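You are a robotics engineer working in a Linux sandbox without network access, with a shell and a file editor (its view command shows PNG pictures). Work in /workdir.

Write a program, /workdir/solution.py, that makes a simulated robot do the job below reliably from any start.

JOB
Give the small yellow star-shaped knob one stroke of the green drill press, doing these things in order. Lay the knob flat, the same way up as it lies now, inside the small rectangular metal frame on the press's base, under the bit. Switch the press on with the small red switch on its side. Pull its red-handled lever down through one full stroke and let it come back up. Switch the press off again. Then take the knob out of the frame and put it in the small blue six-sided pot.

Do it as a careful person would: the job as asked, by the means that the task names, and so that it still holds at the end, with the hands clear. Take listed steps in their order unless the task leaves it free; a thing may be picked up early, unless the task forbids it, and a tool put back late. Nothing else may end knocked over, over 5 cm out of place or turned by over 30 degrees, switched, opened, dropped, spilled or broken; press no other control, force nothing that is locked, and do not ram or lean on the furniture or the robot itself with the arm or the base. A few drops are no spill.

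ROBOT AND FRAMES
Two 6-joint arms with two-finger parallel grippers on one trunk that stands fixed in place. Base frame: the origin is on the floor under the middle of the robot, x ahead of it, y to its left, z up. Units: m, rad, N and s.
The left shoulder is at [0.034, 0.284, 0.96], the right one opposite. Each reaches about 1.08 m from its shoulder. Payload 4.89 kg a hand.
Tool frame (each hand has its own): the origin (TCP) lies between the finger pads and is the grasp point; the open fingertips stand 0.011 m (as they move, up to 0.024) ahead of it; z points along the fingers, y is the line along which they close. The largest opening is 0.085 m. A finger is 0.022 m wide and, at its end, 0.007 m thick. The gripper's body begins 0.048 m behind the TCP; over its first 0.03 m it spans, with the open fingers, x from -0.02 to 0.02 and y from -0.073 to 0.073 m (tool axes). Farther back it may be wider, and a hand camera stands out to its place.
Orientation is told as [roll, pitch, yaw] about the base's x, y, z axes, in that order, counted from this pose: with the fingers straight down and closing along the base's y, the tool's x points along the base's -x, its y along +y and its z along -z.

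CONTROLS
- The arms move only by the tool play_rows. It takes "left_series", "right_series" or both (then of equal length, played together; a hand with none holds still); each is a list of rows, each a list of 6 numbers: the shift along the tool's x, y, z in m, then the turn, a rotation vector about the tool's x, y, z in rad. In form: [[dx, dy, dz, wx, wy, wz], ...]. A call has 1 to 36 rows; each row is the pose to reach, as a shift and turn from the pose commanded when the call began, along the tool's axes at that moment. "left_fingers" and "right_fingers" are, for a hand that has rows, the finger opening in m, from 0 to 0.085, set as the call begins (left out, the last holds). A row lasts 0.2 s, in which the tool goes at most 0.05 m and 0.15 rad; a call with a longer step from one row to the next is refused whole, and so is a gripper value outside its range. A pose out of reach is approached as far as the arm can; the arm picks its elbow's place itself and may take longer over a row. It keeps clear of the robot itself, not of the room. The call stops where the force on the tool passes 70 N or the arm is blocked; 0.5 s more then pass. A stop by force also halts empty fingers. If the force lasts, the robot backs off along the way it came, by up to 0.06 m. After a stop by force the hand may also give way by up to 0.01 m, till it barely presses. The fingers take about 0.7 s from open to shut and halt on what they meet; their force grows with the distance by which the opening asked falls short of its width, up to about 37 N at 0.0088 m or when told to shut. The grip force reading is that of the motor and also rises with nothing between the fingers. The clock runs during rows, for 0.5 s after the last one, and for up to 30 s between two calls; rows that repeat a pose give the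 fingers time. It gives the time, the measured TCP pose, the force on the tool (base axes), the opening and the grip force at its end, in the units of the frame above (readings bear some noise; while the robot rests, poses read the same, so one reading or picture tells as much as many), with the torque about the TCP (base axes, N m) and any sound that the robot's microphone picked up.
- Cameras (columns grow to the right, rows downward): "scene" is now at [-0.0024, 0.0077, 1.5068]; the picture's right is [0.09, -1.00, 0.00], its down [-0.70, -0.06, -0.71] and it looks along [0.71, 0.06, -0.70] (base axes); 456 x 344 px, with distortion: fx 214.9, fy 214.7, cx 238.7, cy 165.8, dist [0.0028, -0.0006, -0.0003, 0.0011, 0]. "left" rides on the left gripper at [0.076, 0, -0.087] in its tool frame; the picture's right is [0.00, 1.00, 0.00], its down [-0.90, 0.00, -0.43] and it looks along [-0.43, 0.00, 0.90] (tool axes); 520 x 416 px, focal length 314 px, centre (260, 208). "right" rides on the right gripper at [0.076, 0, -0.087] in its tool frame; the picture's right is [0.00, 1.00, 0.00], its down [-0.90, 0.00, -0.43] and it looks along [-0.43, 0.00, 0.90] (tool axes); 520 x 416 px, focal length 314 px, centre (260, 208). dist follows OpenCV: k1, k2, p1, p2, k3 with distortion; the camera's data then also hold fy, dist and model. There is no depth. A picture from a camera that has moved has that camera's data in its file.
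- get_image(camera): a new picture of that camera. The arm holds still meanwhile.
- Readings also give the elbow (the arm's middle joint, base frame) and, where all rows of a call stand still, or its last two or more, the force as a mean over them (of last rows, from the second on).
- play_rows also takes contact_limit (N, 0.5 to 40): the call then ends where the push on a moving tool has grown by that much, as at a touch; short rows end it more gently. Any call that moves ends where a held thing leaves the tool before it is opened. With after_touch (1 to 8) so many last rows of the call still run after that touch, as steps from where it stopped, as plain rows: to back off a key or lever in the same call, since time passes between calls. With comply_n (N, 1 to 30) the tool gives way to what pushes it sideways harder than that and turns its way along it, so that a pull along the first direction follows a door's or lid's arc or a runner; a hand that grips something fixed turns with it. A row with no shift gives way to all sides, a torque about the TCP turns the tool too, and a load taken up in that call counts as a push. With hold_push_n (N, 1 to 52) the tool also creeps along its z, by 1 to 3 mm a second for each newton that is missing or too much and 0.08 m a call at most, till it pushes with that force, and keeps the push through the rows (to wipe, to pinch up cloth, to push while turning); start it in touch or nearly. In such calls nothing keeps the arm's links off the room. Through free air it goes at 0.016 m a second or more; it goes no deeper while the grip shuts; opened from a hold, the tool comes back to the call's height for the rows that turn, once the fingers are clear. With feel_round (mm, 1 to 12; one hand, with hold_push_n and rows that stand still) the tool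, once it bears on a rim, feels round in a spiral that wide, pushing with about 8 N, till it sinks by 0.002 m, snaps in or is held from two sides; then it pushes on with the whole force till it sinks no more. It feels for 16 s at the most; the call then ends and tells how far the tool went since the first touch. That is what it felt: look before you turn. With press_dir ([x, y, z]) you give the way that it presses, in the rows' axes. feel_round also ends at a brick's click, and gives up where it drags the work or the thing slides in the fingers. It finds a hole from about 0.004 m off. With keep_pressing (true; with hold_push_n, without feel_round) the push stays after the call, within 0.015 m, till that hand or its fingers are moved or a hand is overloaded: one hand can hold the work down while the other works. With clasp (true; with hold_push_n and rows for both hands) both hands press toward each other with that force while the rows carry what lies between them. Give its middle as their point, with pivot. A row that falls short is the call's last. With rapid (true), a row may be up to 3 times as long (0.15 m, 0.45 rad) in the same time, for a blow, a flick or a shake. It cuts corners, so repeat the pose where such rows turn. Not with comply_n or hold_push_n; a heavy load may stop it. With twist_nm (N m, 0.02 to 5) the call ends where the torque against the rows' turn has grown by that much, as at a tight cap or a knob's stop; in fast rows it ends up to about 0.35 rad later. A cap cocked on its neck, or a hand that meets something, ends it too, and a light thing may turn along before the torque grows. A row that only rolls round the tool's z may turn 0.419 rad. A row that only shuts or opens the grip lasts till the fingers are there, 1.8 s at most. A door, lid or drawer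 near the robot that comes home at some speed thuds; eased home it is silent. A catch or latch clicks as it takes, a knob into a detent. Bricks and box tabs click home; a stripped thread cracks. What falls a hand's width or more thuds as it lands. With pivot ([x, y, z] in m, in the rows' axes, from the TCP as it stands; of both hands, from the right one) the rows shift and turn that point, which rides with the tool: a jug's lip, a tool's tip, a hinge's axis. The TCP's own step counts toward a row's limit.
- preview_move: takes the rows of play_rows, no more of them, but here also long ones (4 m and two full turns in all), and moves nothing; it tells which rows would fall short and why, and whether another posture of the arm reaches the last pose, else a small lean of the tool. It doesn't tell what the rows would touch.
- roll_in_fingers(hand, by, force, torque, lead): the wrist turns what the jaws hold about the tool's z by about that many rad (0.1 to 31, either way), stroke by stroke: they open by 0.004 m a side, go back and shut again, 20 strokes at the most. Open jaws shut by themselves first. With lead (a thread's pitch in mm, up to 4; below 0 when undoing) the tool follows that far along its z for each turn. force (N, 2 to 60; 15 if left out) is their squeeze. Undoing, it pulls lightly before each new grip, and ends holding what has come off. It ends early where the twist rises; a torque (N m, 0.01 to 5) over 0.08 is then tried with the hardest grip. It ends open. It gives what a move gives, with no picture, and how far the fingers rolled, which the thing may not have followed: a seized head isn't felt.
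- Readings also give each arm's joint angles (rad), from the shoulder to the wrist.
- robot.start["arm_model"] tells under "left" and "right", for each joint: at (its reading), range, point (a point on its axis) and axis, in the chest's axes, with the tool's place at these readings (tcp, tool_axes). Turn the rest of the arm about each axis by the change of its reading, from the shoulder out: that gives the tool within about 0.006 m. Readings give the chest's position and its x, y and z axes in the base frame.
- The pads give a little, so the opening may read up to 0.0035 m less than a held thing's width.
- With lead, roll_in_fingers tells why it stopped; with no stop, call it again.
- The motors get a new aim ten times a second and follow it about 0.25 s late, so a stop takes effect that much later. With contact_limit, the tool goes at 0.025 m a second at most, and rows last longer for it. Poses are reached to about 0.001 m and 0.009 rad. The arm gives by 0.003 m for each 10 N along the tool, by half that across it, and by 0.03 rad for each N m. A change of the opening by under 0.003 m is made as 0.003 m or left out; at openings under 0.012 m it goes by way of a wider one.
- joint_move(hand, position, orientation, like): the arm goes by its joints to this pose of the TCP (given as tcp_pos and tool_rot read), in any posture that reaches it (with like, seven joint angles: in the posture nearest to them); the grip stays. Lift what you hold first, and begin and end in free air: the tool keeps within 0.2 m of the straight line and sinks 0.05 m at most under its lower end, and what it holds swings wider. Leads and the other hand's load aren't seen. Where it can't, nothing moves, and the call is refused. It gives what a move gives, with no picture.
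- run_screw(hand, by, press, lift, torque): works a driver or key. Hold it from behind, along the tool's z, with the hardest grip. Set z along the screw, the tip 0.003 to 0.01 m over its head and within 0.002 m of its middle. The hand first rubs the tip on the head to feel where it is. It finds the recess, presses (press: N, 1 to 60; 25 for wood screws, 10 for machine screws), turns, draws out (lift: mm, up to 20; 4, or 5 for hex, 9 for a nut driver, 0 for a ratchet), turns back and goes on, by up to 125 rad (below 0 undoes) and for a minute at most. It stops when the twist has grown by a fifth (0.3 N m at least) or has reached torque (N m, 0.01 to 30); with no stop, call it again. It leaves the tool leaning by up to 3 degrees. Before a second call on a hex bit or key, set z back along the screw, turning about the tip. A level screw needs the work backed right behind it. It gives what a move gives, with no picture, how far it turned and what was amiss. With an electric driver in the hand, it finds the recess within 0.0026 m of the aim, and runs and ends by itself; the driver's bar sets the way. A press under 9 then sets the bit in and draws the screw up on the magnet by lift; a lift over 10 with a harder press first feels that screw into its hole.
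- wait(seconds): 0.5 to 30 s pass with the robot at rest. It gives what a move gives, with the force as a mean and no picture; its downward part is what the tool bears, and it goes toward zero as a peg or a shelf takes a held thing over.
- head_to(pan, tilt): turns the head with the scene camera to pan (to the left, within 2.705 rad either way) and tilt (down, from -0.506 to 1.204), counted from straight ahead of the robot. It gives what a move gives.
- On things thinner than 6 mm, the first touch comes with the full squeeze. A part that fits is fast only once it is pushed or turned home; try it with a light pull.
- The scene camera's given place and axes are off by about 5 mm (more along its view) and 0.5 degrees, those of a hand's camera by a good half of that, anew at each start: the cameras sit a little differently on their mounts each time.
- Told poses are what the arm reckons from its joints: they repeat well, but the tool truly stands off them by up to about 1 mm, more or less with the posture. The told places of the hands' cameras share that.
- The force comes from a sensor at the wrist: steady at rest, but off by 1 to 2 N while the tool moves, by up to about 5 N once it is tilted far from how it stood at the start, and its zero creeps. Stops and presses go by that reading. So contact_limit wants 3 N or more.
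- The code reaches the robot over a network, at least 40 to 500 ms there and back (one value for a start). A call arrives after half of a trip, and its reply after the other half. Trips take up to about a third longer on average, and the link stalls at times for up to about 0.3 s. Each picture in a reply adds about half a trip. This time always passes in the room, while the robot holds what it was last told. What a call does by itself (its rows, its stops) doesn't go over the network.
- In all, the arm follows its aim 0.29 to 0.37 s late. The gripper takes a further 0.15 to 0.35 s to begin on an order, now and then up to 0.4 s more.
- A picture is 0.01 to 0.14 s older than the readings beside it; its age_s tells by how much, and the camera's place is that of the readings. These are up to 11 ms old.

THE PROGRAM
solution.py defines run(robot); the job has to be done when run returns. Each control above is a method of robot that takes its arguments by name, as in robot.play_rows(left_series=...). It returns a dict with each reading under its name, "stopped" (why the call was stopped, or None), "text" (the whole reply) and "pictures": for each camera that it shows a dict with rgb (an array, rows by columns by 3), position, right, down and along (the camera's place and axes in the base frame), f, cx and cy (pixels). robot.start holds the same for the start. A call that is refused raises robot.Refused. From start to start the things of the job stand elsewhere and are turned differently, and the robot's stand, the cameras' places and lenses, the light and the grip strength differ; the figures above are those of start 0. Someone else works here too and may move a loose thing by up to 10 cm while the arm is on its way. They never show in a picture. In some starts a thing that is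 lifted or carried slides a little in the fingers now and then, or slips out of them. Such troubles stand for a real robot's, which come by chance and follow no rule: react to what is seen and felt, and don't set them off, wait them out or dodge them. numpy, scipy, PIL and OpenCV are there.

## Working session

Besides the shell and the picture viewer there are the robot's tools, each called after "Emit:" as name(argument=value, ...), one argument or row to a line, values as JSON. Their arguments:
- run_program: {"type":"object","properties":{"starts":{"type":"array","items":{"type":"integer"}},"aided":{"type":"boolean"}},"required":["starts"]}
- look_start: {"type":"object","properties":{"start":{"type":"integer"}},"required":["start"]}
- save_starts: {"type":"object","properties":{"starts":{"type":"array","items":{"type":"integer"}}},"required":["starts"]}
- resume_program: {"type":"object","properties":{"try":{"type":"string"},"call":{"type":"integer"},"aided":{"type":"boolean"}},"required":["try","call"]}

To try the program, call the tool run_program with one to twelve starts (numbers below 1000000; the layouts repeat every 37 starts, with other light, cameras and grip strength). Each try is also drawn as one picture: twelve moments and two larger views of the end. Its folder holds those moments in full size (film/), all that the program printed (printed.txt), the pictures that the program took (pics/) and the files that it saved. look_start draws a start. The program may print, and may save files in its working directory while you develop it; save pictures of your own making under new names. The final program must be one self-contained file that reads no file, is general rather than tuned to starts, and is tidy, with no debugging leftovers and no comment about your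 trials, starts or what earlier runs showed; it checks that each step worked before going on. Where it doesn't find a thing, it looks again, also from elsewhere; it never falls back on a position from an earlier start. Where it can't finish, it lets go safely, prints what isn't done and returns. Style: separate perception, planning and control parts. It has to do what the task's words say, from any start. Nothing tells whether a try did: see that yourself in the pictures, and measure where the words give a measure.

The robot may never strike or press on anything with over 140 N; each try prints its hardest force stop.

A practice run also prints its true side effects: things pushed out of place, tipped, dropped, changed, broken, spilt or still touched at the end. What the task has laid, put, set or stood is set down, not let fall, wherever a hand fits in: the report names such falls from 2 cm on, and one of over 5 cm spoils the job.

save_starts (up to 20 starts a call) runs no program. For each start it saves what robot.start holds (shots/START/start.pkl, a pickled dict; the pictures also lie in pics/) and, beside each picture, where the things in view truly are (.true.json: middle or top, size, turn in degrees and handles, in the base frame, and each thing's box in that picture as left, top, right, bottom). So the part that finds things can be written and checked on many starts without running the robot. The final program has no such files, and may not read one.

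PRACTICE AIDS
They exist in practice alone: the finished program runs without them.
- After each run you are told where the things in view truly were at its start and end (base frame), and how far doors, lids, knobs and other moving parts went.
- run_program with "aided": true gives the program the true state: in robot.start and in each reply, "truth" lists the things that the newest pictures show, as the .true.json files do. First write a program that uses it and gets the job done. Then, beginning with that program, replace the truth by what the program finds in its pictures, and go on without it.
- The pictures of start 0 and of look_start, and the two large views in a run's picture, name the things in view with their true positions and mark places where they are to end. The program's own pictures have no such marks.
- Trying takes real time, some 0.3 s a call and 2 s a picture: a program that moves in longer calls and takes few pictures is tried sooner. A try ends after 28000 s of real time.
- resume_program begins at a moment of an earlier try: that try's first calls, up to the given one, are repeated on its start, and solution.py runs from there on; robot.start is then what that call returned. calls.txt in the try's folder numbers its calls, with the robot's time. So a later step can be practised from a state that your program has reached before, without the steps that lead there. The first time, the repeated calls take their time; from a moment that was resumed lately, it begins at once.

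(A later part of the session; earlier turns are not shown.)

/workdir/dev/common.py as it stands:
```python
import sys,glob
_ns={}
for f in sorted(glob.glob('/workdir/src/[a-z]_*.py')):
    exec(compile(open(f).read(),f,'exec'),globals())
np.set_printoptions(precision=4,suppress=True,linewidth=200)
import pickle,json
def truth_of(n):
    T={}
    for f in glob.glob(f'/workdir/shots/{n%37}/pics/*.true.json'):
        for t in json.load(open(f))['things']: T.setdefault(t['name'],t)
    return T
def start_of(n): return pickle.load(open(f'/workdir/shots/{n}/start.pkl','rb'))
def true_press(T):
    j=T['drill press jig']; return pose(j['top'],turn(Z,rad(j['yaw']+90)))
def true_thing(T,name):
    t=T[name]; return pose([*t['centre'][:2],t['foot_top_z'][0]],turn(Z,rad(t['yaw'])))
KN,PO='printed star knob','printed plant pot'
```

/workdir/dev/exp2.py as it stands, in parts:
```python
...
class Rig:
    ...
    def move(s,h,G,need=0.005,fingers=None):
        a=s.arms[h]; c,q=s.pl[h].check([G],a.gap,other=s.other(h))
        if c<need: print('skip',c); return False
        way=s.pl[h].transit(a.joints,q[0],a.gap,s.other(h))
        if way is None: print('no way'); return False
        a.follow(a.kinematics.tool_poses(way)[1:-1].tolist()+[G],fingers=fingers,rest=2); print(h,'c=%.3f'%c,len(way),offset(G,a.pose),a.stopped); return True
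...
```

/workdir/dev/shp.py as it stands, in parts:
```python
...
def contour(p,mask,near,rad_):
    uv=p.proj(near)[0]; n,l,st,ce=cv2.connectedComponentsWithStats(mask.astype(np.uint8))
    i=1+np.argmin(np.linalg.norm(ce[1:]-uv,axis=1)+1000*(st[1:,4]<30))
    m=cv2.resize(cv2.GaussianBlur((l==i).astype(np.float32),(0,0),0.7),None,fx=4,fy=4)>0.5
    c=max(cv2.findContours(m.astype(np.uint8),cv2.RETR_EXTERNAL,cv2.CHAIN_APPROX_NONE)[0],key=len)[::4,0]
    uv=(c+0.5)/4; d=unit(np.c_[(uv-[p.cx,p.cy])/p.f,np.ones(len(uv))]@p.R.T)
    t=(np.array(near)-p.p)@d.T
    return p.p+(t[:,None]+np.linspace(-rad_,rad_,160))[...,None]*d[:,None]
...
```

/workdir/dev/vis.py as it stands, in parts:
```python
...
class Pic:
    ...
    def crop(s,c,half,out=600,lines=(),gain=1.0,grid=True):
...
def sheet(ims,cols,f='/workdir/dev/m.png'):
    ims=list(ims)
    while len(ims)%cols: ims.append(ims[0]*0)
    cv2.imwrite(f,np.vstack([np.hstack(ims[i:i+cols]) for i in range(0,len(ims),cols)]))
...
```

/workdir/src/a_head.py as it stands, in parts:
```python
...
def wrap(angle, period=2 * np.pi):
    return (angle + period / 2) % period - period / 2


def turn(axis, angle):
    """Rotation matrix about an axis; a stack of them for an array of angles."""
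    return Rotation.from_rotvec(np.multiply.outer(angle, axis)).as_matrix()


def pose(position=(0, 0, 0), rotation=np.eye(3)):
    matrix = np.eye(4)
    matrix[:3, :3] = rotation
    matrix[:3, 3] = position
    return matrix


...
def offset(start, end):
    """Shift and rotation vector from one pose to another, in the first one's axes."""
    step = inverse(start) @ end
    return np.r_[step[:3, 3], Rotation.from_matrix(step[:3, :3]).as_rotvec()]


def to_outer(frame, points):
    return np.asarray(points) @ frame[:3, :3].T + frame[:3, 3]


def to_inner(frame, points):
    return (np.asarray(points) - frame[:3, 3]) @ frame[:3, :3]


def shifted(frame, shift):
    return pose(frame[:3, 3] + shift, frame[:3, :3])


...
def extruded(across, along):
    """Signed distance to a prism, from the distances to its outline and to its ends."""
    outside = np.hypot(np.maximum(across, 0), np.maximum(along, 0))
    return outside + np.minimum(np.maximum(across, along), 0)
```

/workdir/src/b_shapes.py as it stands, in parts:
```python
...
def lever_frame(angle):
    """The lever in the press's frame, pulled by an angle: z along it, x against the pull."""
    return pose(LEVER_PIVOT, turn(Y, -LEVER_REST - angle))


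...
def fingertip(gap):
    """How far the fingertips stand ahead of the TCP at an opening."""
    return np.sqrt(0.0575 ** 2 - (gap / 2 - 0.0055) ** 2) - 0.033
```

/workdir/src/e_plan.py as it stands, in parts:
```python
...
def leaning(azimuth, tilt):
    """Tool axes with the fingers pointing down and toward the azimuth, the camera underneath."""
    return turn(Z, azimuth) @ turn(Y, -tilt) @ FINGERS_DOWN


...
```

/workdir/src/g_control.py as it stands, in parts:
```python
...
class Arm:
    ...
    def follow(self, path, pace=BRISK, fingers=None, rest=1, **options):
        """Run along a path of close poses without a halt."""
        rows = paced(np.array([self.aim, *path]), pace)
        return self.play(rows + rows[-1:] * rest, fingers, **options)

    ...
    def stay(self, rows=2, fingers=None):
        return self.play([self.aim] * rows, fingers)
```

View /workdir/dev/m.png

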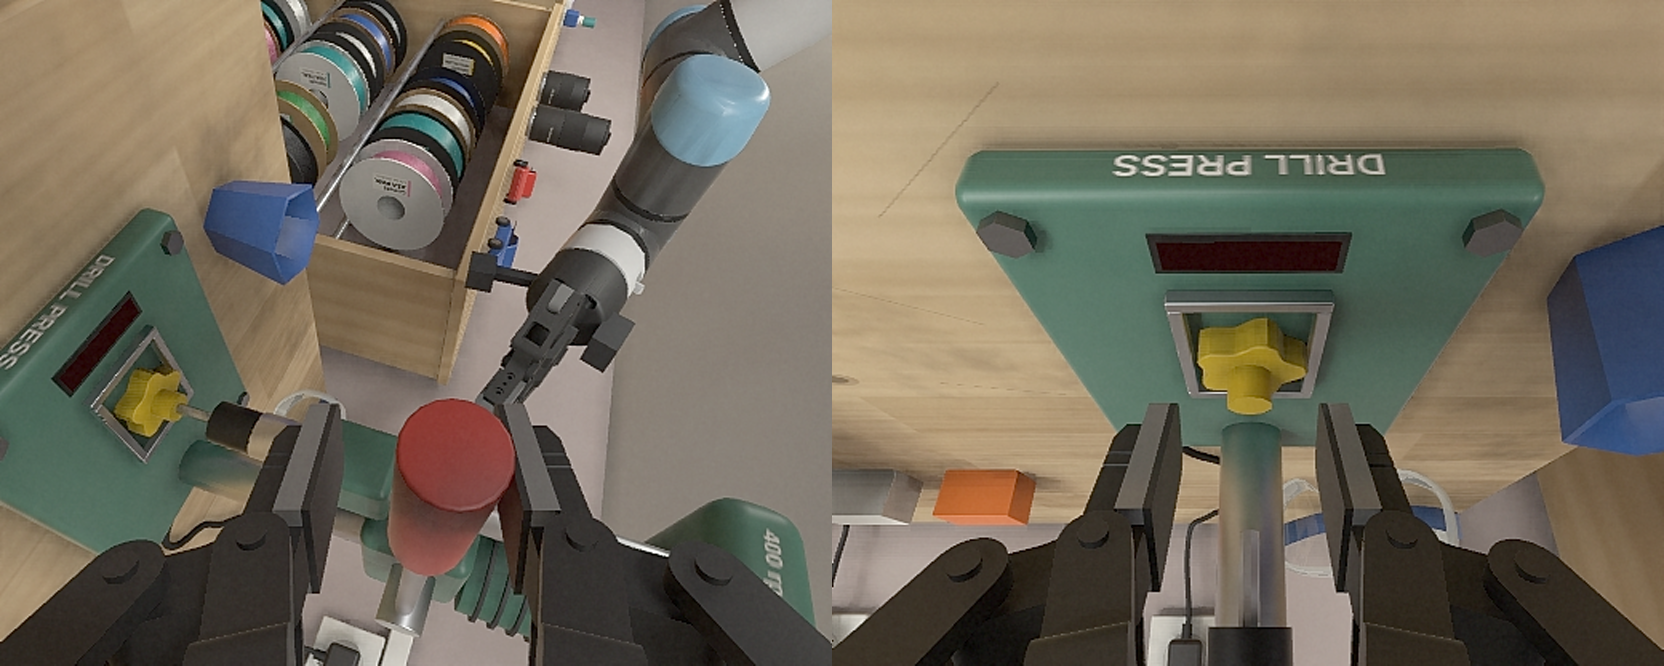

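```bash
cd /workdir; cat > solution.py <<'EOF'
import sys; sys.path.insert(0,'/workdir/dev')
from exp2 import *
def hub_grasp(az,tilt):
    R=leaning(az,tilt); return pose(Z*(STAR_HEIGHT+0.002)-R@[0.011,0,fingertip(0.016)],R)
def lever_pose(u,swing,lean):
    R=turn(Z,swing)@turn(X,-lean)@np.array([[0,1,0],[0,0,1],[1,0,0]])
    return lever_frame(u*LEVER_STROKE)@pose([0,0,0.195],R)@pose([0,0,0.008+0.008*u-fingertip(0.034)])
def run(robot):
    s0=start_of(35); r=robot.wait(seconds=0.5)
    class Rb:
        start={**s0,**r}
        play_rows=staticmethod(robot.play_rows); get_image=staticmethod(robot.get_image)
    g=Rig(Rb,35);P=g.P;R=g.arms['right'];L=g.arms['left']; g.W.loose.pop('knob')
    def tr(a,tag):
        print(tag,'stop',a.stopped,'off',offset(a.aim,a.pose)*1000,'F',a.force@P[:3,:3],'gap %.4f'%a.gap,'grip',a.reply[a.side+'_grip_force'],[l[:80] for l in a.reply['text'].split('\n') if not l.startswith(('left','right','chest','head','time','truth'))])
    def pic(h,tag):
        r=g.pic(h,tag)
        print('     ',[(t['name'][12:],t['now']) for t in r['truth'] if 'now' in t],[(to_inner(P,t['centre']),t['yaw'],t['tilt']) for t in r['truth'] if t['name']==KN]); return r
    F=P@hub_grasp(0,rad(45))
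    lp=lambda u:P@lever_pose(u,rad(-15+40*u),rad(60-40*u))
    def stroke(d0,ds):
        g.move('right',lp(0)@pose([0,0,-0.06]),fingers=0.034); R.go(lp(0))
        R.follow([lp(v) for v in np.linspace(0,d0/78,30)[1:]],pace=STEADY,rest=2); tr(R,'down')
        for d in ds:
            R.go(lp(d/78),pace=(0.003,0.04),rest=3); tr(R,'lv%.1f'%d)
            if R.stopped or np.linalg.norm(R.force)>25: break
        pic('right','lv')
        R.follow([lp(v) for v in np.linspace(d/78,0,30)[1:]],pace=STEADY,rest=2); tr(R,'up')
        R.go(lp(0)@pose([0,0,-0.06]))
        g.move('right',shifted(F,[-0.05,0,0.03]),fingers=0.03); return pic('right','drilled')
    g.move('right',shifted(F,[-0.05,0,0.03]),fingers=0.03)
    R.go(shifted(F,[-0.005,0,0.008]),F,pace=SLOW); R.stay(5,0.0); R.go(shifted(F,[0,0,0.002]),shifted(F,[-0.0115,0,0.002]),shifted(F,[-0.0115,0,0]),pace=SLOW); tr(R,'moved'); R.stay(4,0.03)
    R.go(shifted(F,[-0.015,0,0.008]),shifted(F,[-0.05,0,0.03])); pic('right','off')
    r=stroke(56,(60,63,66,69,72,75,77,78,79,80,81,82,83))
    print(json.dumps(r['truth']))
    R.go(shifted(F,[-0.016,0,0.008]),shifted(F,[-0.0115,0,0]),pace=SLOW); R.stay(5,0.0); R.go(shifted(F,[-0.0115,0,0.012]),shifted(F,[-0.06,0,0.025]),shifted(F,[-0.1,-0.12,0.025]),shifted(F,[-0.1,-0.12,-0.0195])); R.stay(4,0.03); R.go(shifted(F,[-0.1,-0.12,0.03]))
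    r=stroke(76,(78,79,80,81,82,83,84,85))
    print(json.dumps(r['truth']))
EOF
```

```text
(no output)
```

Emit:
resume_program(
  try="006_start35",
  call=35,
  aided=true,
)

```text
start 35: the program ran to its end; ended at 195 s after 45 calls; force stops 0; side effects: none; picture: runs/008_start35/film.png
truly, at the start (base frame, m): printed star knob middle [0.705, -0.163, 0.752], turned 1.0 degrees; drill press jig top [0.635, -0.03, 0.76], turned -90.0 degrees; drill press power switch middle [0.717, 0.009, 0.935], slid to 0.0 (shut 0.0, open 0.014); drill press lever middle [0.626, -0.079, 1.029], turned to -0.0 degrees (shut 0.0, open 78.0); printed plant pot middle [0.618, 0.105, 0.768], turned -22.0 degrees; drill press ram middle [0.637, -0.03, 0.943], slid to -0.0 (shut 0.0, open 0.055); disc sander disc middle [0.684, -0.43, 0.84], turned to 0.0 degrees (shut 0.0, open 360.0)
truly, at the end (base frame, m): drill press jig top [0.635, -0.03, 0.76], turned -90.0 degrees; drill press power switch middle [0.703, 0.009, 0.935], slid to 0.014 (shut 0.0, open 0.014); drill press lever middle [0.626, -0.079, 1.029], turned to -0.0 degrees (shut 0.0, open 78.0); printed plant pot middle [0.618, 0.105, 0.768], turned -22.0 degrees; drill press chuck middle [0.635, -0.03, 0.861], turned to 308919.6 degrees (shut 0.0, open 360.0); drill press ram middle [0.637, -0.03, 0.943], slid to -0.0 (shut 0.0, open 0.055); safety goggles middle [0.95, 0.07, 0.777], turned -70.0 degrees; drill press cord middle [0.963, -0.064, 0.757]; printed block middle [0.9, -0.25, 0.758], turned 0.0 degrees; disc sander disc middle [0.684, -0.43, 0.84], turned to 0.0 degrees (shut 0.0, open 360.0); drill press plug middle [1.105, -0.1, 0.88], turned -90.0 degrees
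truly, parts that move: drill press power switch slides from 0 (shut) to 14 (open) mm: 0 at the start, 0 to 14 on the way, 14 at the end; drill press lever turns from 0 (shut) to 78 (open) degrees: -0 at the start, -0 to 78 on the way, -0 at the end; drill press ram slides from 0 (shut) to 55 (open) mm: -0 at the start, -0 to 54.5 on the way, -0 at the end; disc sander disc turns from 0 (shut) to 360 (open) degrees: 0 at the start, 0 to 0 on the way, 0 at the end; drill press chuck turns from 0 (shut) to 360 (open) degrees: 0 at the start, 0 to 308920 on the way, 308920 at the end
[ 0.0011 -0.0009  0.0011 -0.0019  0.0009  0.0007]
      [('power switch', 0.014), ('lever', 78.0), ('ram', 0.0545), ('chuck', 274623.6), ('disc', 0.0)] [(array([-0.099, -0.121, -0.008]), 18.0, 0)]
up stop None off [-0.6095 -0.0283  0.6425 -4.0444 -2.8061 -2.0765] F [-1.4  0.7  1.7] gap 0.0343 grip 0.0 []
right c=0.039 80 [-0.     -0.0007  0.001   0.0035  0.0034  0.0035] None
   cam [ 0.0015  0.0002  0.0001 -0.001  -0.0002  0.0018]
      [('power switch', 0.014), ('lever', -0.0), ('chuck', 308247.6), ('ram', -0.0), ('disc', 0.0)] [(array([-0.099, -0.121, -0.008]), 18.0, 0)]
[{"name": "printed star knob", "centre": [0.536, -0.151, 0.752], "size": [0.04, 0.038, 0.024], "yaw": 18.0, "tilt": 0, "foot_top_z": [0.74, 0.764]}, {"name": "drill press jig", "top": [0.635, -0.03, 0.76], "size": [0.042, 0.062], "yaw": -90.0}, {"name": "drill press power switch", "centre": [0.703, 0.009, 0.935], "handles": [[0.703, 0.011, 0.935]], "moves": "slides", "axis": [-1.0, 0.0, 0.0], "now": 0.014, "shut_open": [0.0, 0.014]}, {"name": "drill press lever", "centre": [0.626, -0.079, 1.029], "handles": [[0.59, -0.08, 1.092]], "moves": "turns", "axis": [0.0, -1.0, 0.0], "pivot": [0.68, -0.08, 0.935], "now": -0.0, "shut_open":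 [0.0, 78.0]}, {"name": "printed plant pot", "centre": [0.618, 0.105, 0.768], "size": [0.072, 0.062, 0.056], "yaw": -22.0, "tilt": 0, "foot_top_z": [0.74, 0.796]}, {"name": "drill press chuck", "centre": [0.635, -0.03, 0.861], "moves": "turns", "axis": [0.0, 0.0, 1.0], "pivot": [0.635, -0.03, 0.86], "now": 308247.6, "shut_open": [0.0, 360.0]}, {"name": "drill press ram", "centre": [0.637, -0.03, 0.943], "moves": "slides", "axis": [0.0, 0.0, -1.0], "now": -0.0, "shut_open": [0.0, 0.055]}, {"name": "safety goggles", "centre": [0.95, 0.07, 0.777], "size": [0.164, 0.159, 0.076], "yaw": -70.0, "tilt": 1, "foot_top_z": [0.739, 0.816]}, {"name": "drill press cord", "centre": [0.963, -0.064, 0.757], "corners": [[0.764, -0.06, 0.752], [0.764, -0.06, 0.752], [1.095, -0.104, 0.786], [1.093, -0.099, 0.836]], "top_z": 0.85}, {"name": "printed block", "centre": [0.9, -0.25, 0.758], "size": [0.04, 0.06, 0.036], "yaw": 0.0, "tilt": 0, "foot_top_z": [0.74, 0.776]}, {"name": "disc sander disc", "centre": [0.684, -0.43, 0.84], "moves": "turns", "axis": [-1.0, 0.0, 0.0], "pivot": [0.684, -0.43, 0.84], "now": 0.0, "shut_open": [0.0, 360.0]}, {"name": "drill press plug", "centre": [1.105, -0.1, 0.88], "size": [0.036, 0.04, 0.043], "yaw": -90.0, "tilt": 90, "foot_top_z": [0.86, 0.9]}]
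```

```bash
cd /workdir; grep -v "^   cam" runs/008_start35/printed.txt | cut -c1-250; python3 -c "
import cv2,numpy as np,pickle,glob
fs=sorted(glob.glob('runs/008_start35/p*.pkl'))
print(fs)
ims=[pickle.load(open(f,'rb'))['pic']['rgb'][...,::-1] for f in fs]
ims=[(255*(i/255.)**0.6).astype(np.uint8) for i in ims]
ims.append(cv2.resize((255*(pickle.load(open('runs/006_start35/p06_right_over.pkl','rb'))['pic']['rgb'][20:228,130:390,::-1]/255.)**0.35).astype(np.uint8),None,fx=2,fy=2))
cv2.imwrite('dev/m.png',np.vstack([np.hstack(ims[i:i+3]) for i in (0,3)]))"
```

```text
right c=0.038 49 [-0.     -0.0011  0.001   0.0055  0.0004  0.0035] None
moved stop None off [-0.0309 -0.6     1.1111  5.5348  0.4017  3.5358] F [-0.9  0.3  2.9] gap 0.0161 grip 45.2 []
      [('power switch', 0.014), ('lever', -0.0), ('chuck', 68478.8), ('ram', -0.0), ('disc', 0.0)] [(array([-0.011, -0.001,  0.012]), 18.0, 0)]
right c=0.035 80 [-0.0005  0.0001  0.0009 -0.0001 -0.0046 -0.0013] None
down stop None off [-0.3359 -0.167  -0.6324 -2.4652  0.9393  0.0413] F [-5.4  2.2  6.1] gap 0.0347 grip 1.5 []
lv60.0 stop None off [-0.535  -0.7159 -0.1677  1.4453 -1.9086  0.5771] F [-3.9  2.4  5.6] gap 0.0347 grip 0.9 []
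lv63.0 stop None off [-0.5406 -0.6066  0.1471 -1.6335  0.4565  0.3703] F [-3.5  2.3  6.5] gap 0.0347 grip 1.1 []
lv66.0 stop None off [-0.6056 -0.5924 -0.0903  1.6248 -1.7636  6.3025] F [-3.3  1.8  5.8] gap 0.0347 grip 1.1 []
lv69.0 stop None off [-0.8544 -0.2439 -0.1657 -1.7036  0.9574  1.3438] F [-3.4  2.5  5.9] gap 0.0347 grip 1.5 []
lv72.0 stop None off [-0.6932 -0.3541 -0.0324  0.9988 -1.1729  2.3977] F [-4.7  2.4  6.3] gap 0.0347 grip 1.4 []
lv75.0 stop None off [-0.6811 -0.3336 -0.3677  4.3497 -2.1008 -0.5373] F [-4.2  1.9  5.9] gap 0.0347 grip 1.6 []
lv77.0 stop None off [-0.586  -0.6457 -0.1212  6.0119 -3.3203  2.5524] F [-4.3  1.8  6.2] gap 0.0347 grip 1.6 ['heard: thud, thud']
lv78.0 stop None off [-0.7568  0.1701 -0.3378 -2.6234 -2.2069  1.8584] F [-5.8  1.9  7.5] gap 0.0347 grip 2.5 []
lv79.0 stop None off [-1.1134  1.6482 -1.4323  0.7206 -2.4698  5.7227] F [-4.8  3.2 15. ] gap 0.0360 grip 6.0 []
lv80.0 stop None off [-1.5684  4.1765 -2.0155 -7.8212  3.127   4.4273] F [-7.6  2.3 22.9] gap 0.0367 grip 9.5 []
lv81.0 stop None off [-2.1736  6.7756 -3.2353 -5.6729 -0.9303  5.1333] F [-4.6  8.6 33.6] gap 0.0371 grip 14.4 []
      [('power switch', 0.014), ('lever', 76.9), ('ram', 0.0536), ('chuck', 147396.3), ('disc', 0.0)] [(array([-0.011, -0.001,  0.012]), 18.0, 0)]
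up stop None off [-0.7805  0.2201  0.2438 -6.0444 -2.804  -2.0793] F [-1.3  0.9  1.7] gap 0.0339 grip 0.1 []
right c=0.039 77 [-0.0001 -0.0006  0.0012  0.0026  0.0014 -0.0014] None
      [('power switch', 0.014), ('lever', -0.0), ('chuck', 177927.6), ('ram', -0.0), ('disc', 0.0)] [(array([-0.011, -0.001,  0.012]), 18.0, 0)]
[{"name": "printed star knob", "centre": [0.624, -0.031, 0.772], "size": [0.04, 0.038, 0.024], "yaw": 18.0, "tilt": 0, "foot_top_z": [0.76, 0.784]}, {"name": "drill press jig", "top": [0.635, -0.03, 0.76], "size": [0.042, 0.062], "yaw": -90.0}, {"nam
right c=0.035 74 [ 0.0001  0.0003  0.0008 -0.0004 -0.003  -0.0053] None
down stop None off [-0.0951 -0.8242 -0.1175 -0.8716  1.6714 -1.8572] F [-3.1  1.8  6.7] gap 0.0347 grip 1.1 ['heard: thud']
lv78.0 stop None off [-0.7369  0.1404 -0.0954  1.8166  3.8793  3.0845] F [-5.4  2.6  5.1] gap 0.0347 grip 1.7 []
lv79.0 stop None off [-0.3384 -0.5028 -0.265   5.5163  0.2685 -0.413 ] F [-6.8  2.7  5.3] gap 0.0347 grip 1.6 []
lv80.0 stop None off [-0.5295  0.9489 -0.9415 -5.8228  2.5085  2.5237] F [-6.4  2.4 10.8] gap 0.0353 grip 4.0 []
lv81.0 stop None off [-1.1909  3.4939 -2.189  -6.5508  3.6906  7.8068] F [-6.1  0.8 21.5] gap 0.0364 grip 9.3 []
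lv82.0 stop None off [ -2.3198   5.8642  -3.4942 -11.6217  -0.6932   7.4915] F [-6.8  1.1 32.7] gap 0.0374 grip 13.9 []
      [('power switch', 0.014), ('lever', 78.0), ('ram', 0.0545), ('chuck', 274623.6), ('disc', 0.0)] [(array([-0.099, -0.121, -0.008]), 18.0, 0)]
up stop None off [-0.6095 -0.0283  0.6425 -4.0444 -2.8061 -2.0765] F [-1.4  0.7  1.7] gap 0.0343 grip 0.0 []
right c=0.039 80 [-0.     -0.0007  0.001   0.0035  0.0034  0.0035] None
      [('power switch', 0.014), ('lever', -0.0), ('chuck', 308247.6), ('ram', -0.0), ('disc', 0.0)] [(array([-0.099, -0.121, -0.008]), 18.0, 0)]
[{"name": "printed star knob", "centre": [0.536, -0.151, 0.752], "size": [0.04, 0.038, 0.024], "yaw": 18.0, "tilt": 0, "foot_top_z": [0.74, 0.764]}, {"name": "drill press jig", "top": [0.635, -0.03, 0.76], "size": [0.042, 0.062], "yaw": -90.0}, {"nam
['runs/008_start35/p01_right_off.pkl', 'runs/008_start35/p02_right_lv.pkl', 'runs/008_start35/p03_right_drilled.pkl', 'runs/008_start35/p04_right_lv.pkl', 'runs/008_start35/p05_right_drilled.pkl']
```

View /workdir/dev/m.png

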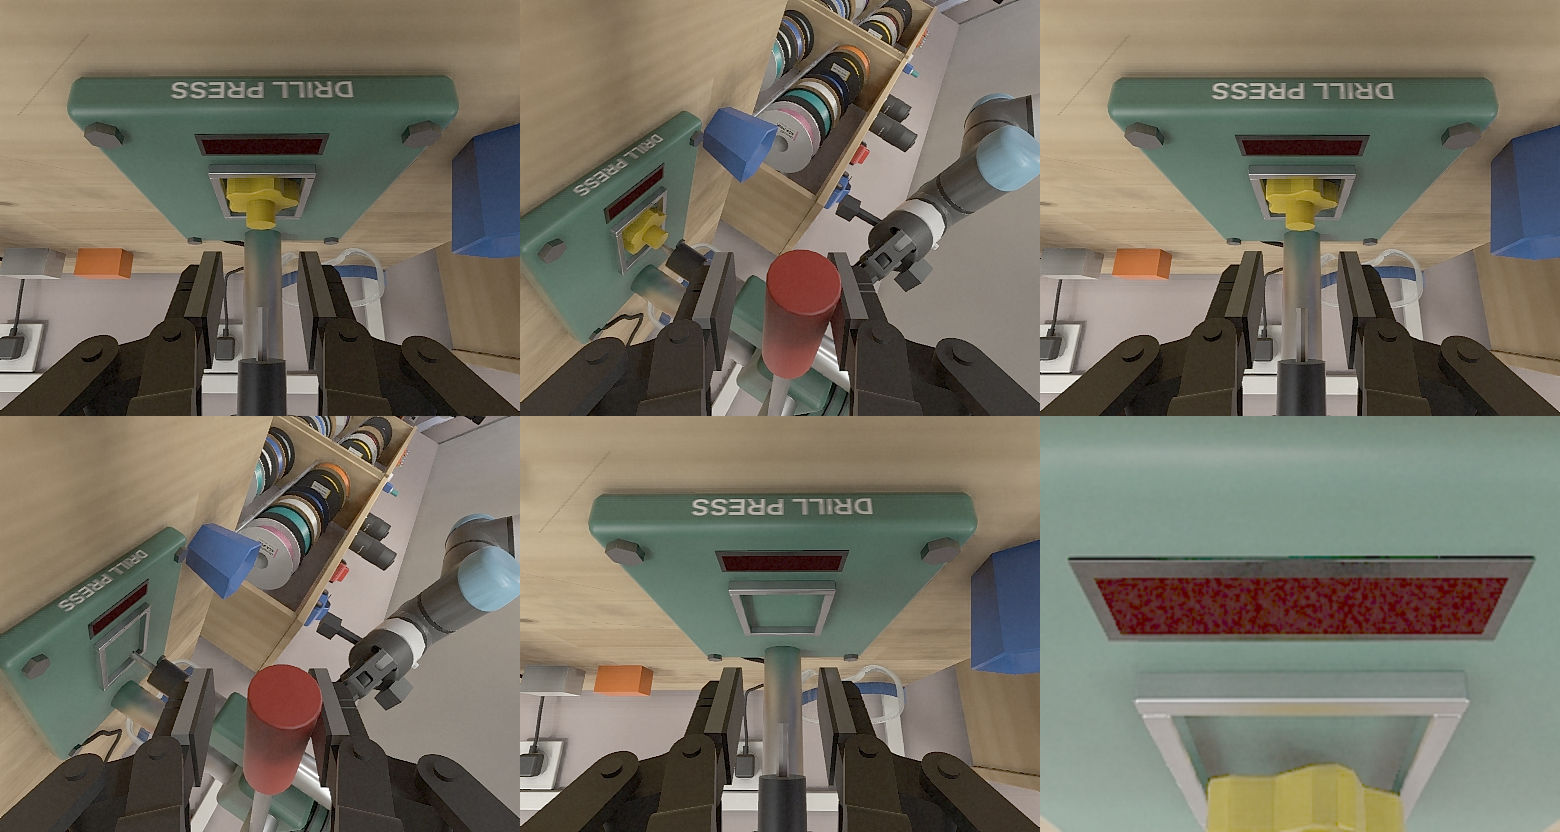

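```bash
cd /workdir/dev; cat > col.py <<'EOF'
from common import *
ims=[]
for n in range(40):
    s=start_of(n);T=truth_of(n);P=true_press(T);p=s['pictures']['scene']
    if n==0: print({k:v for k,v in p.items() if k!='rgb'})
    R=np.array([p['right'],p['down'],p['along']]).T
    def proj(X_): c=(X_-np.array(p['position']))@R; return p['f']*c[:2]/c[2]+[p['cx']-.5,p['cy']-.5]
    def col(X_): u,v=np.round(proj(X_)).astype(int); return p['rgb'][v,u]
    print(n,round(p['f']),np.round(p['dist'],3),np.round(s['head pan, tilt'],2),'plate',col(to_outer(P,(-0.03,0.05,0))),'hood',col(to_outer(P,(0.05,0,0.345))),'handle',col(to_outer(P,to_outer(lever_frame(0),(0,0,0.18)))),'knob',col(np.array(T[KN]['centre'])),'pot',col(np.array(T[PO]['centre'])-[0.01,0,0.01]),'bench',col(to_outer(P,(-0.15,-0.1,-0.02))), np.round(s['left_tcp_pos'],2),np.round(s['right_tcp_pos'],2))
    u,v=proj(to_outer(P,(0,0,0.12)))
    ims.append(cv2.resize(cv2.getRectSubPix(np.ascontiguousarray(p['rgb'][...,::-1]),(150,150),(u,v)),(225,225),interpolation=cv2.INTER_CUBIC))
import vis; vis.sheet(ims,8)
EOF
python3 col.py
```

```text
{'position': array([-0.0024,  0.0077,  1.5068]), 'right': array([ 0.0907, -0.9959,  0.    ]), 'down': array([-0.7016, -0.0639, -0.7097]), 'along': array([ 0.7068,  0.0644, -0.7045]), 'f': 214.9, 'cx': 238.7, 'cy': 165.8, 'fy': 214.7, 'dist': array([ 0.0028, -0.0006, -0.0003,  0.0011,  0.    ]), 'model': 'radial', 'age_s': 0.022}
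0 215 [ 0.003 -0.001 -0.     0.001  0.   ] [0.09 0.78] plate [50 70 56] hood [43 60 45] handle [77 15  7] knob [151 115  60] pot [ 0  9 28] bench [159 121  82] [0.42 0.21 1.21] [ 0.37 -0.11  1.3 ]
1 181 [ 0.003 -0.001 -0.     0.001  0.   ] [-0.33  0.89] plate [46 69 56] hood [40 61 47] handle [95 23 18] knob [121  92  12] pot [36 49 76] bench [136 105  72] [0.52 0.22 1.2 ] [ 0.41 -0.24  1.27]
2 248 [ 0.003 -0.001 -0.     0.001  0.   ] [0.19 0.76] plate [49 80 68] hood [45 68 59] handle [64 17 14] knob [184 147  61] pot [ 0  1 21] bench [167 135 102] [0.41 0.24 1.18] [ 0.45 -0.16  1.24]
3 202 [ 0.003 -0.001 -0.     0.001  0.   ] [-0.04  0.81] plate [55 84 64] hood [44 68 52] handle [54 14  7] knob [119  91  20] pot [36 43 66] bench [166 131  87] [0.42 0.23 1.24] [ 0.45 -0.16  1.22]
4 222 [ 0.003 -0.001 -0.     0.001  0.   ] [-0.14  0.94] plate [47 79 64] hood [42 70 58] handle [85 21 15] knob [150 120  26] pot [37 52 79] bench [162 133  97] [0.37 0.1  1.25] [ 0.53 -0.35  1.2 ]
5 246 [ 0.003 -0.001 -0.     0.001  0.   ] [0.14 0.87] plate [64 97 78] hood [55 84 67] handle [102  32  18] knob [190 148  42] pot [37 45 75] bench [187 149 105] [0.44 0.17 1.18] [ 0.37 -0.12  1.25]
6 208 [ 0.003 -0.001 -0.     0.001  0.   ] [0.01 0.55] plate [38 61 48] hood [32 52 40] handle [48 11  4] knob [126  99  33] pot [26 35 57] bench [121  96  65] [0.36 0.14 1.3 ] [ 0.44 -0.17  1.21]
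7 206 [ 0.003 -0.001 -0.     0.001  0.   ] [0.24 0.78] plate [45 72 55] hood [39 63 48] handle [63 13  5] knob [152 115  22] pot [33 41 64] bench [150 117  79] [0.4  0.26 1.26] [ 0.38 -0.05  1.25]
8 227 [ 0.003 -0.001 -0.     0.001  0.   ] [0.08 0.78] plate [34 54 41] hood [26 42 30] handle [88 24 18] knob [83 57  0] pot [21 26 40] bench [116  89  59] [0.37 0.1  1.26] [ 0.43 -0.21  1.25]
9 184 [ 0.003 -0.001 -0.     0.001  0.   ] [0.1  0.69] plate [53 81 66] hood [48 73 59] handle [62 14  8] knob [111  75   0] pot [15 24 49] bench [164 129  92] [0.4  0.25 1.21] [ 0.37 -0.12  1.3 ]
10 209 [ 0.003 -0.001 -0.     0.001  0.   ] [0.23 0.84] plate [43 66 52] hood [42 60 47] handle [52 20  8] knob [168 133  63] pot [ 0  3 21] bench [150 112  77] [0.34 0.19 1.28] [ 0.36 -0.14  1.28]
11 208 [ 0.003 -0.001 -0.     0.001  0.   ] [0.14 0.49] plate [48 72 59] hood [44 66 53] handle [64 15 10] knob [105  71   0] pot [32 44 76] bench [153 118  84] [0.37 0.11 1.28] [ 0.34 -0.19  1.3 ]
12 232 [ 0.003 -0.001 -0.     0.001  0.   ] [-0.1   0.72] plate [50 73 57] hood [41 61 48] handle [75 18 12] knob [103  68   0] pot [34 46 74] bench [141 109  72] [0.54 0.3  1.21] [ 0.37 -0.12  1.3 ]
13 180 [ 0.003 -0.001 -0.     0.001  0.   ] [-0.06  0.76] plate [37 58 49] hood [30 48 39] handle [49  7  0] knob [114  89  34] pot [27 37 53] bench [127 102  72] [0.41 0.24 1.18] [ 0.45 -0.14  1.23]
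14 198 [ 0.003 -0.001 -0.     0.001  0.   ] [-0.13  0.59] plate [44 70 61] hood [38 61 52] handle [57 16 12] knob [133 106  35] pot [29 40 70] bench [136 110  86] [0.33 0.2  1.28] [ 0.36 -0.15  1.28]
15 221 [ 0.003 -0.001 -0.     0.001  0.   ] [0.18 0.82] plate [56 87 73] hood [48 78 65] handle [63 17 12] knob [135 102   4] pot [24 36 66] bench [158 131  93] [0.36 0.14 1.23] [ 0.36 -0.14  1.28]
16 235 [ 0.003 -0.001 -0.     0.001  0.   ] [-0.18  0.99] plate [38 63 49] hood [34 57 43] handle [106  35  25] knob [160 121  24] pot [59 66 97] bench [122  93  65] [0.34 0.2  1.24] [ 0.45 -0.15  1.18]
17 230 [ 0.003 -0.001 -0.     0.001  0.   ] [-0.08  0.74] plate [44 67 50] hood [34 53 39] handle [105  29  22] knob [155 122  44] pot [26 35 58] bench [136 103  69] [0.45 0.15 1.22] [ 0.49 -0.27  1.23]
18 247 [ 0.003 -0.001 -0.     0.001  0.   ] [0.31 0.58] plate [45 70 59] hood [34 53 44] handle [67 17 12] knob [109  85  22] pot [29 40 72] bench [137 108  79] [0.34 0.18 1.31] [ 0.43 -0.2   1.27]
19 202 [ 0.003 -0.001 -0.     0.001  0.   ] [0.22 0.84] plate [48 71 61] hood [40 60 49] handle [52 11  9] knob [100  72  12] pot [24 31 57] bench [136 106  74] [0.41 0.24 1.28] [ 0.38 -0.08  1.28]
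20 221 [ 0.003 -0.001 -0.     0.001  0.   ] [-0.11  0.95] plate [43 66 52] hood [33 54 41] handle [56 10  4] knob [95 70  0] pot [27 31 43] bench [128 100  65] [0.39 0.27 1.18] [ 0.47 -0.07  1.18]
21 236 [ 0.003 -0.001 -0.     0.001  0.   ] [0.22 0.73] plate [58 93 78] hood [46 75 62] handle [101  28  21] knob [161 130  37] pot [33 50 91] bench [163 134  95] [0.43 0.21 1.28] [ 0.37 -0.11  1.24]
22 194 [ 0.003 -0.001 -0.     0.001  0.   ] [0.43 0.79] plate [42 67 55] hood [30 51 41] handle [53 12  7] knob [116  93  30] pot [24 31 49] bench [124 100  71] [0.43 0.21 1.18] [ 0.45 -0.15  1.25]
23 202 [ 0.003 -0.001 -0.     0.001  0.   ] [-0.07  0.67] plate [51 70 52] hood [41 59 44] handle [54 11  5] knob [140 101  26] pot [32 37 59] bench [149 108  70] [0.42 0.22 1.26] [ 0.37 -0.12  1.26]
24 234 [ 0.003 -0.001 -0.     0.001  0.   ] [-0.1   0.68] plate [49 74 60] hood [41 63 50] handle [69 15 11] knob [142 109  24] pot [36 50 83] bench [147 116  78] [0.36 0.13 1.22] [ 0.37 -0.13  1.31]
25 208 [ 0.003 -0.001 -0.     0.001  0.   ] [0.1 0.8] plate [46 68 53] hood [43 62 48] handle [72 14  7] knob [137 103  34] pot [38 47 74] bench [148 111  75] [0.32 0.23 1.27] [ 0.38 -0.08  1.22]
26 229 [ 0.003 -0.001 -0.     0.001  0.   ] [0.13 0.73] plate [39 59 45] hood [49 58 47] handle [86 27 22] knob [99 81 38] pot [ 0  3 12] bench [121  95  64] [0.35 0.16 1.29] [ 0.37 -0.11  1.29]
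27 195 [ 0.003 -0.001 -0.     0.001  0.   ] [-0.36  0.64] plate [49 75 61] hood [43 67 53] handle [66 17 11] knob [98 65  0] pot [31 36 58] bench [140 108  74] [ 0.39 -0.05  1.26] [ 0.31 -0.47  1.29]
28 199 [ 0.003 -0.001 -0.     0.001  0.   ] [-0.18  0.58] plate [42 68 54] hood [35 58 46] handle [72 18 12] knob [114  88   8] pot [28 41 70] bench [132 106  75] [0.37 0.12 1.26] [ 0.52 -0.21  1.21]
29 215 [ 0.003 -0.001 -0.     0.001  0.   ] [0.16 0.78] plate [44 69 53] hood [37 57 43] handle [55 14  7] knob [92 69 28] pot [ 0  2 11] bench [143 111  73] [0.42 0.22 1.18] [ 0.38 -0.1   1.26]
30 218 [ 0.003 -0.001 -0.     0.001  0.   ] [0.28 0.64] plate [44 66 53] hood [33 54 42] handle [55 20  7] knob [126  97  48] pot [ 4  9 20] bench [137 105  71] [0.39 0.27 1.26] [ 0.45 -0.14  1.2 ]
31 198 [ 0.003 -0.001 -0.     0.001  0.   ] [0.28 0.55] plate [41 65 56] hood [34 57 46] handle [53 13  9] knob [73 55  3] pot [36 49 83] bench [130 103  74] [0.42 0.21 1.25] [ 0.45 -0.16  1.25]
32 187 [ 0.003 -0.001 -0.     0.001  0.   ] [-0.16  0.73] plate [47 73 60] hood [48 72 58] handle [80 28 15] knob [189 150  52] pot [41 55 89] bench [160 125  86] [0.36 0.15 1.3 ] [ 0.36 -0.14  1.26]
33 188 [ 0.003 -0.001 -0.     0.001  0.   ] [0.23 0.6 ] plate [47 73 58] hood [39 61 47] handle [63 19 10] knob [140 106  22] pot [32 45 69] bench [154 122  84] [0.43 0.21 1.25] [ 0.38 -0.07  1.26]
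34 217 [ 0.003 -0.001 -0.     0.001  0.   ] [-0.74  0.81] plate [37 56 45] hood [34 53 42] handle [82 28 24] knob [90 68 33] pot [ 9 14 35] bench [121  93  64] [ 0.39 -0.03  1.22] [ 0.44 -0.47  1.24]
35 188 [ 0.003 -0.001 -0.     0.001  0.   ] [-0.28  0.75] plate [42 65 49] hood [35 56 43] handle [125  38  31] knob [168 132  53] pot [20 30 54] bench [143 109  73] [0.37 0.12 1.26] [ 0.52 -0.29  1.22]
36 219 [ 0.003 -0.001 -0.     0.001  0.   ] [-0.04  0.81] plate [49 73 59] hood [36 58 47] handle [47 12  7] knob [142 114  59] pot [ 0  3 15] bench [144 117  82] [0.32 0.21 1.28] [ 0.46 -0.1   1.2 ]
37 249 [ 0.003 -0.001 -0.     0.001  0.   ] [-0.02  0.68] plate [46 81 67] hood [40 68 55] handle [52 18 11] knob [125 103  44] pot [38 52 86] bench [151 130  93] [0.41 0.23 1.2 ] [ 0.45 -0.15  1.25]
38 221 [ 0.003 -0.001 -0.     0.001  0.   ] [0.2  0.62] plate [48 72 54] hood [37 57 42] handle [85 21 12] knob [138 103  14] pot [33 43 67] bench [151 119  78] [0.38 0.09 1.3 ] [ 0.48 -0.29  1.22]
39 183 [ 0.003 -0.001 -0.     0.001  0.   ] [0.09 0.78] plate [41 63 51] hood [31 50 40] handle [71 16 11] knob [137 106  41] pot [30 39 58] bench [127  99  67] [0.4  0.26 1.2 ] [ 0.53 -0.19  1.2 ]
```

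View /workdir/dev/m.png

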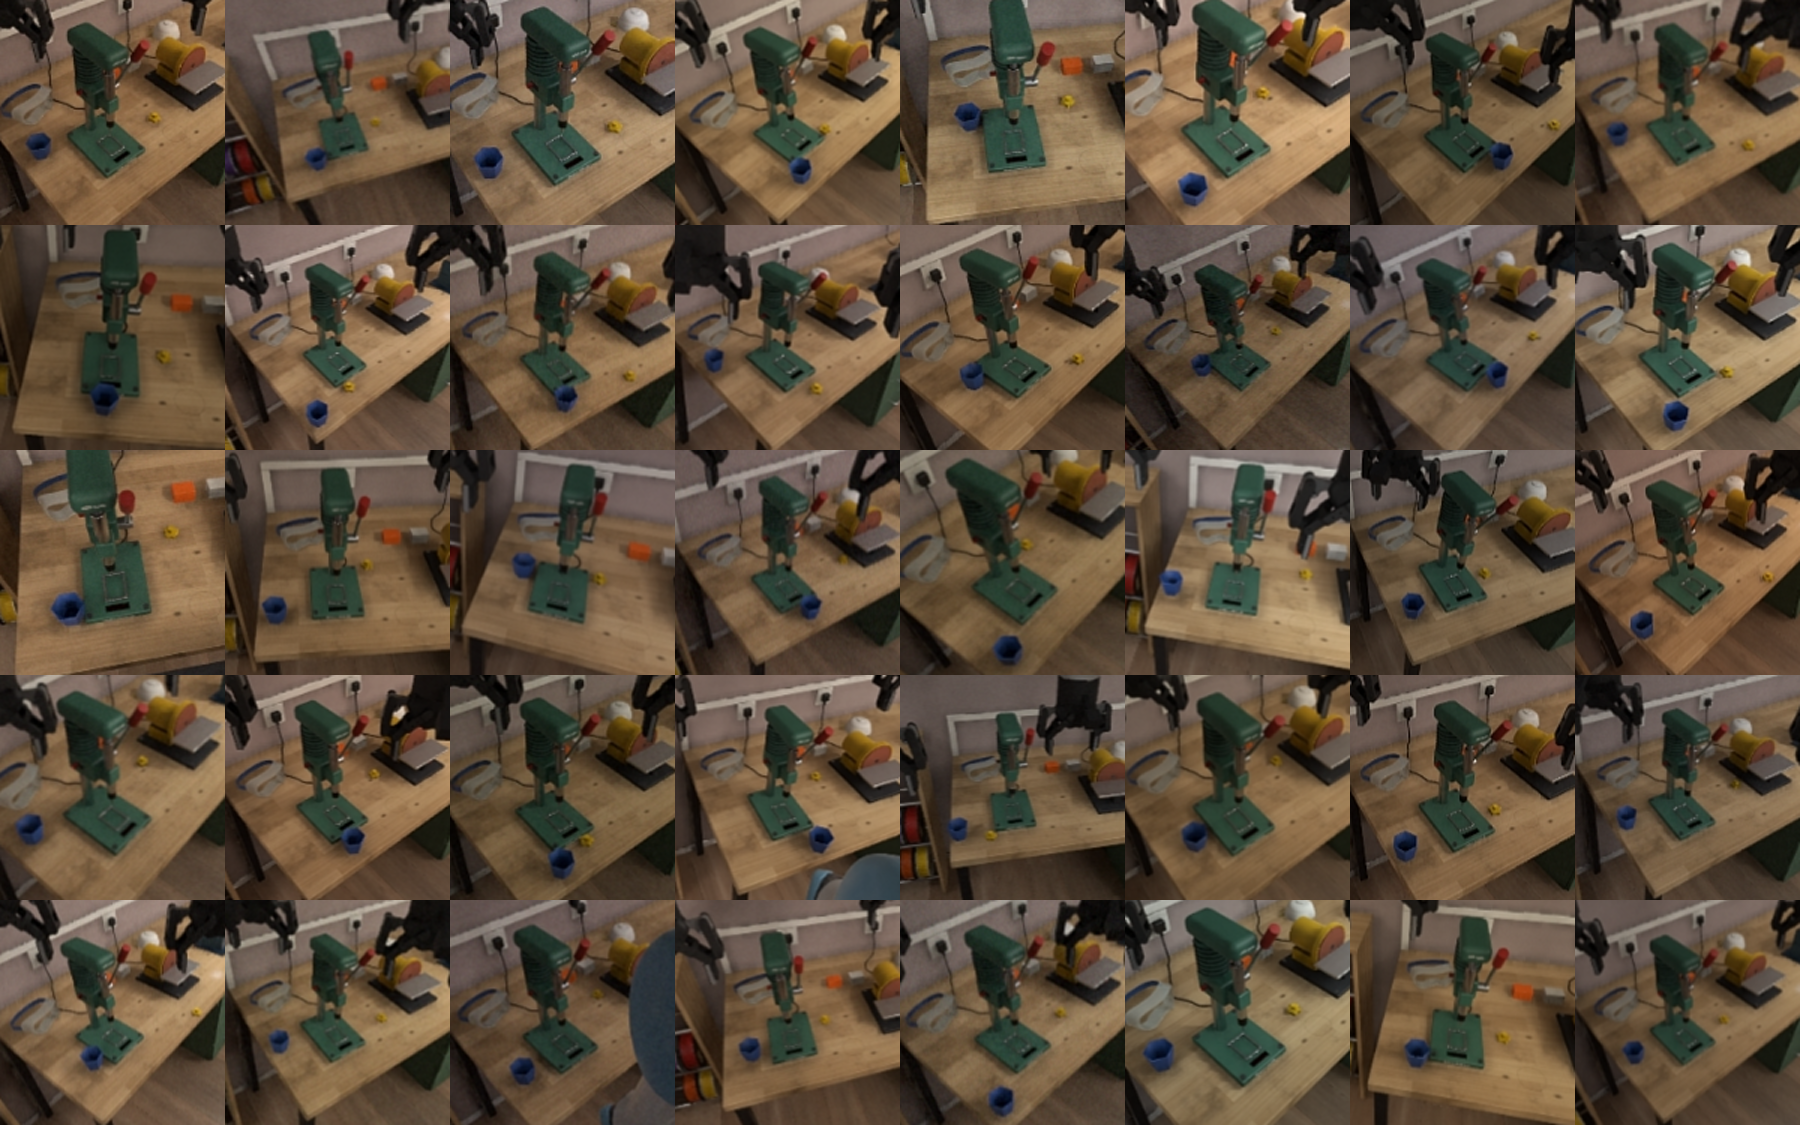

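```bash
cd /workdir/dev; cat > shp2.py <<'EOF'
from shp import *
k=to_inner(P,true_thing(truth_of(35),PO)[:3,3]);print(k)
R=[]
for n in('p14_left_p','p15_left_p','p01_right_v','p04_right_v','p06_right_v','p10_left_v','p11_left_v'):
    p=g(n);b,gr,r=cv2.GaussianBlur(p.im.astype(np.float32),(0,0),0.7).transpose(2,0,1); c=contour(p,np.minimum(b-1.3*gr,b-1.5*r)>2,k+[0,0,0.03],0.06); R.append(c)
for use in ([0],[1],[2],[3],[0,1,2,3]):
  RR=np.vstack([R[i] for i in use])
  def res(x):
    q=RR-x[:3];u=q[...,2]/x[6];a=wrap(np.arctan2(q[...,1],q[...,0])-x[3]-np.pi/6-x[7]*(1-u),np.pi/3);rr=np.hypot(q[...,0],q[...,1])*np.cos(a)
    return np.r_[extruded(rr-(x[4]+(x[5]-x[4])*u+x[8]*4*u*(1-u)),abs(q[...,2]-x[6]/2)-x[6]/2).min(1)*1000,(x[:3]-k)*1000]
  for tw in(-0.3,0,0.3):
    s=least_squares(res,[*k,rad(-22),0.022,0.031,0.056,tw,0],x_scale=[.001]*3+[.05]+[.001]*3+[.05,.001],loss='cauchy',f_scale=0.4);print(use,s.x*1000,np.median(abs(s.fun)),s.fun.std())
EOF
python3 shp2.py
```

```text
[-0.017  0.135 -0.02 ]
[0] [  -18.4863   134.8761   -20.      -803.0761 -6992.8148    38.8782    54.1598 24249.156   1469.6099] 0.1363446594097456 0.20315352145770443
[0] [  -17.3939   135.1053   -19.6673  -361.2598    24.4615    38.2997    55.6021 -1039.1898  -320.4479] 0.1333062186227446 0.1967456532198334
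[0] [  -19.6229   134.9898   -20.      -705.8607 -8653.5902    37.581     55.5741 21871.3343  1917.8364] 0.14941316423037337 0.23843214736442797
[1] [ -19.8819  132.946   -20.1637 -493.7836   19.0299   31.5705   56.2661 -338.3811    0.8951] 0.266463524024773 0.7802692629485609
[1] [ -18.1563  134.1524  -20.5085 -368.0852   19.7342   31.342    56.3985  175.3057    0.9107] 0.2860340775226351 0.5725447514271214
[1] [ -17.7211  134.5943  -20.3498 -335.5647   20.226    31.3653   56.2107  251.0661    0.8679] 0.2730442072480174 0.5267780151108885
[2] [ -18.0233  134.7033  -20.3885 -577.0163   26.1029   35.1287   56.2305 -863.0133 -218.2999] 0.11360269988607008 0.2046285090656826
[2] [ -16.9789  135.      -19.2912 -479.0575   26.2209   35.882    54.9685   49.2349 -243.7881] 0.1418069243384612 0.18820379814023522
[2] [ -16.936   134.7467  -19.2781 -502.2576   29.9599   39.568    55.0817  613.6351 -434.3395] 0.11377840296201633 0.16272714503805996
[3] [ -17.1469  135.1549  -19.7739 -894.7649   21.3295   30.2468   55.2863   56.4396   -0.0453] 0.16184597703647197 0.26776687508630637
[3] [ -17.6575  136.7005  -20.4984  -45.4925   20.9497   29.8706   56.2445 -109.8886   -1.0223] 0.3762581182149248 0.8774447984664958
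[3] [-16.6005 136.3045 -21.0184  25.6628  20.7639  29.8034  56.4406  10.0499  -0.4189] 0.28044748038522604 0.5899925320091673
[0, 1, 2, 3] [  -18.1469   134.5525   -20.1424   152.6347    20.1536    31.0973    55.9258 -1113.8247    -3.8803] 0.2962789313077502 1.8980710499728817
[0, 1, 2, 3] [ -19.6815  134.8845  -19.4401 -245.401    31.8198   41.8506   55.2682  651.1835 -595.4262] 0.14370792998386062 46.03426527567596
[0, 1, 2, 3] [ -17.7476  134.713   -20.2013 -318.6222   20.2934   31.5262   56.1022  413.4479    0.4277] 0.8641205751967277 1.6647162559863409
```

```bash
cd /workdir/dev; cat > t.py <<'EOF'
from shp import *
k=to_inner(P,true_thing(truth_of(35),PO)[:3,3])
def hexa(z,r,yaw): a=yaw+np.arange(7)*np.pi/3; return k+np.c_[r*np.cos(a),r*np.sin(a),0*a+z]
ims=[]
for n,h in (('p14_left_p',85),('p15_left_p',75),('p01_right_v',45),('p04_right_v',50),('p06_right_v',60),('p10_left_v',70)):
    p=g(n); p.im=(255*(p.im/255.)**0.5).astype(np.uint8); ims.append(p.crop(k+[0,0,0.03],h,500,lines=[hexa(0.056,0.036,rad(-22)),hexa(0,0.024,rad(-22))],grid=False))
vis.sheet(ims,3)
EOF
python3 t.py
```

```text
(no output)
```

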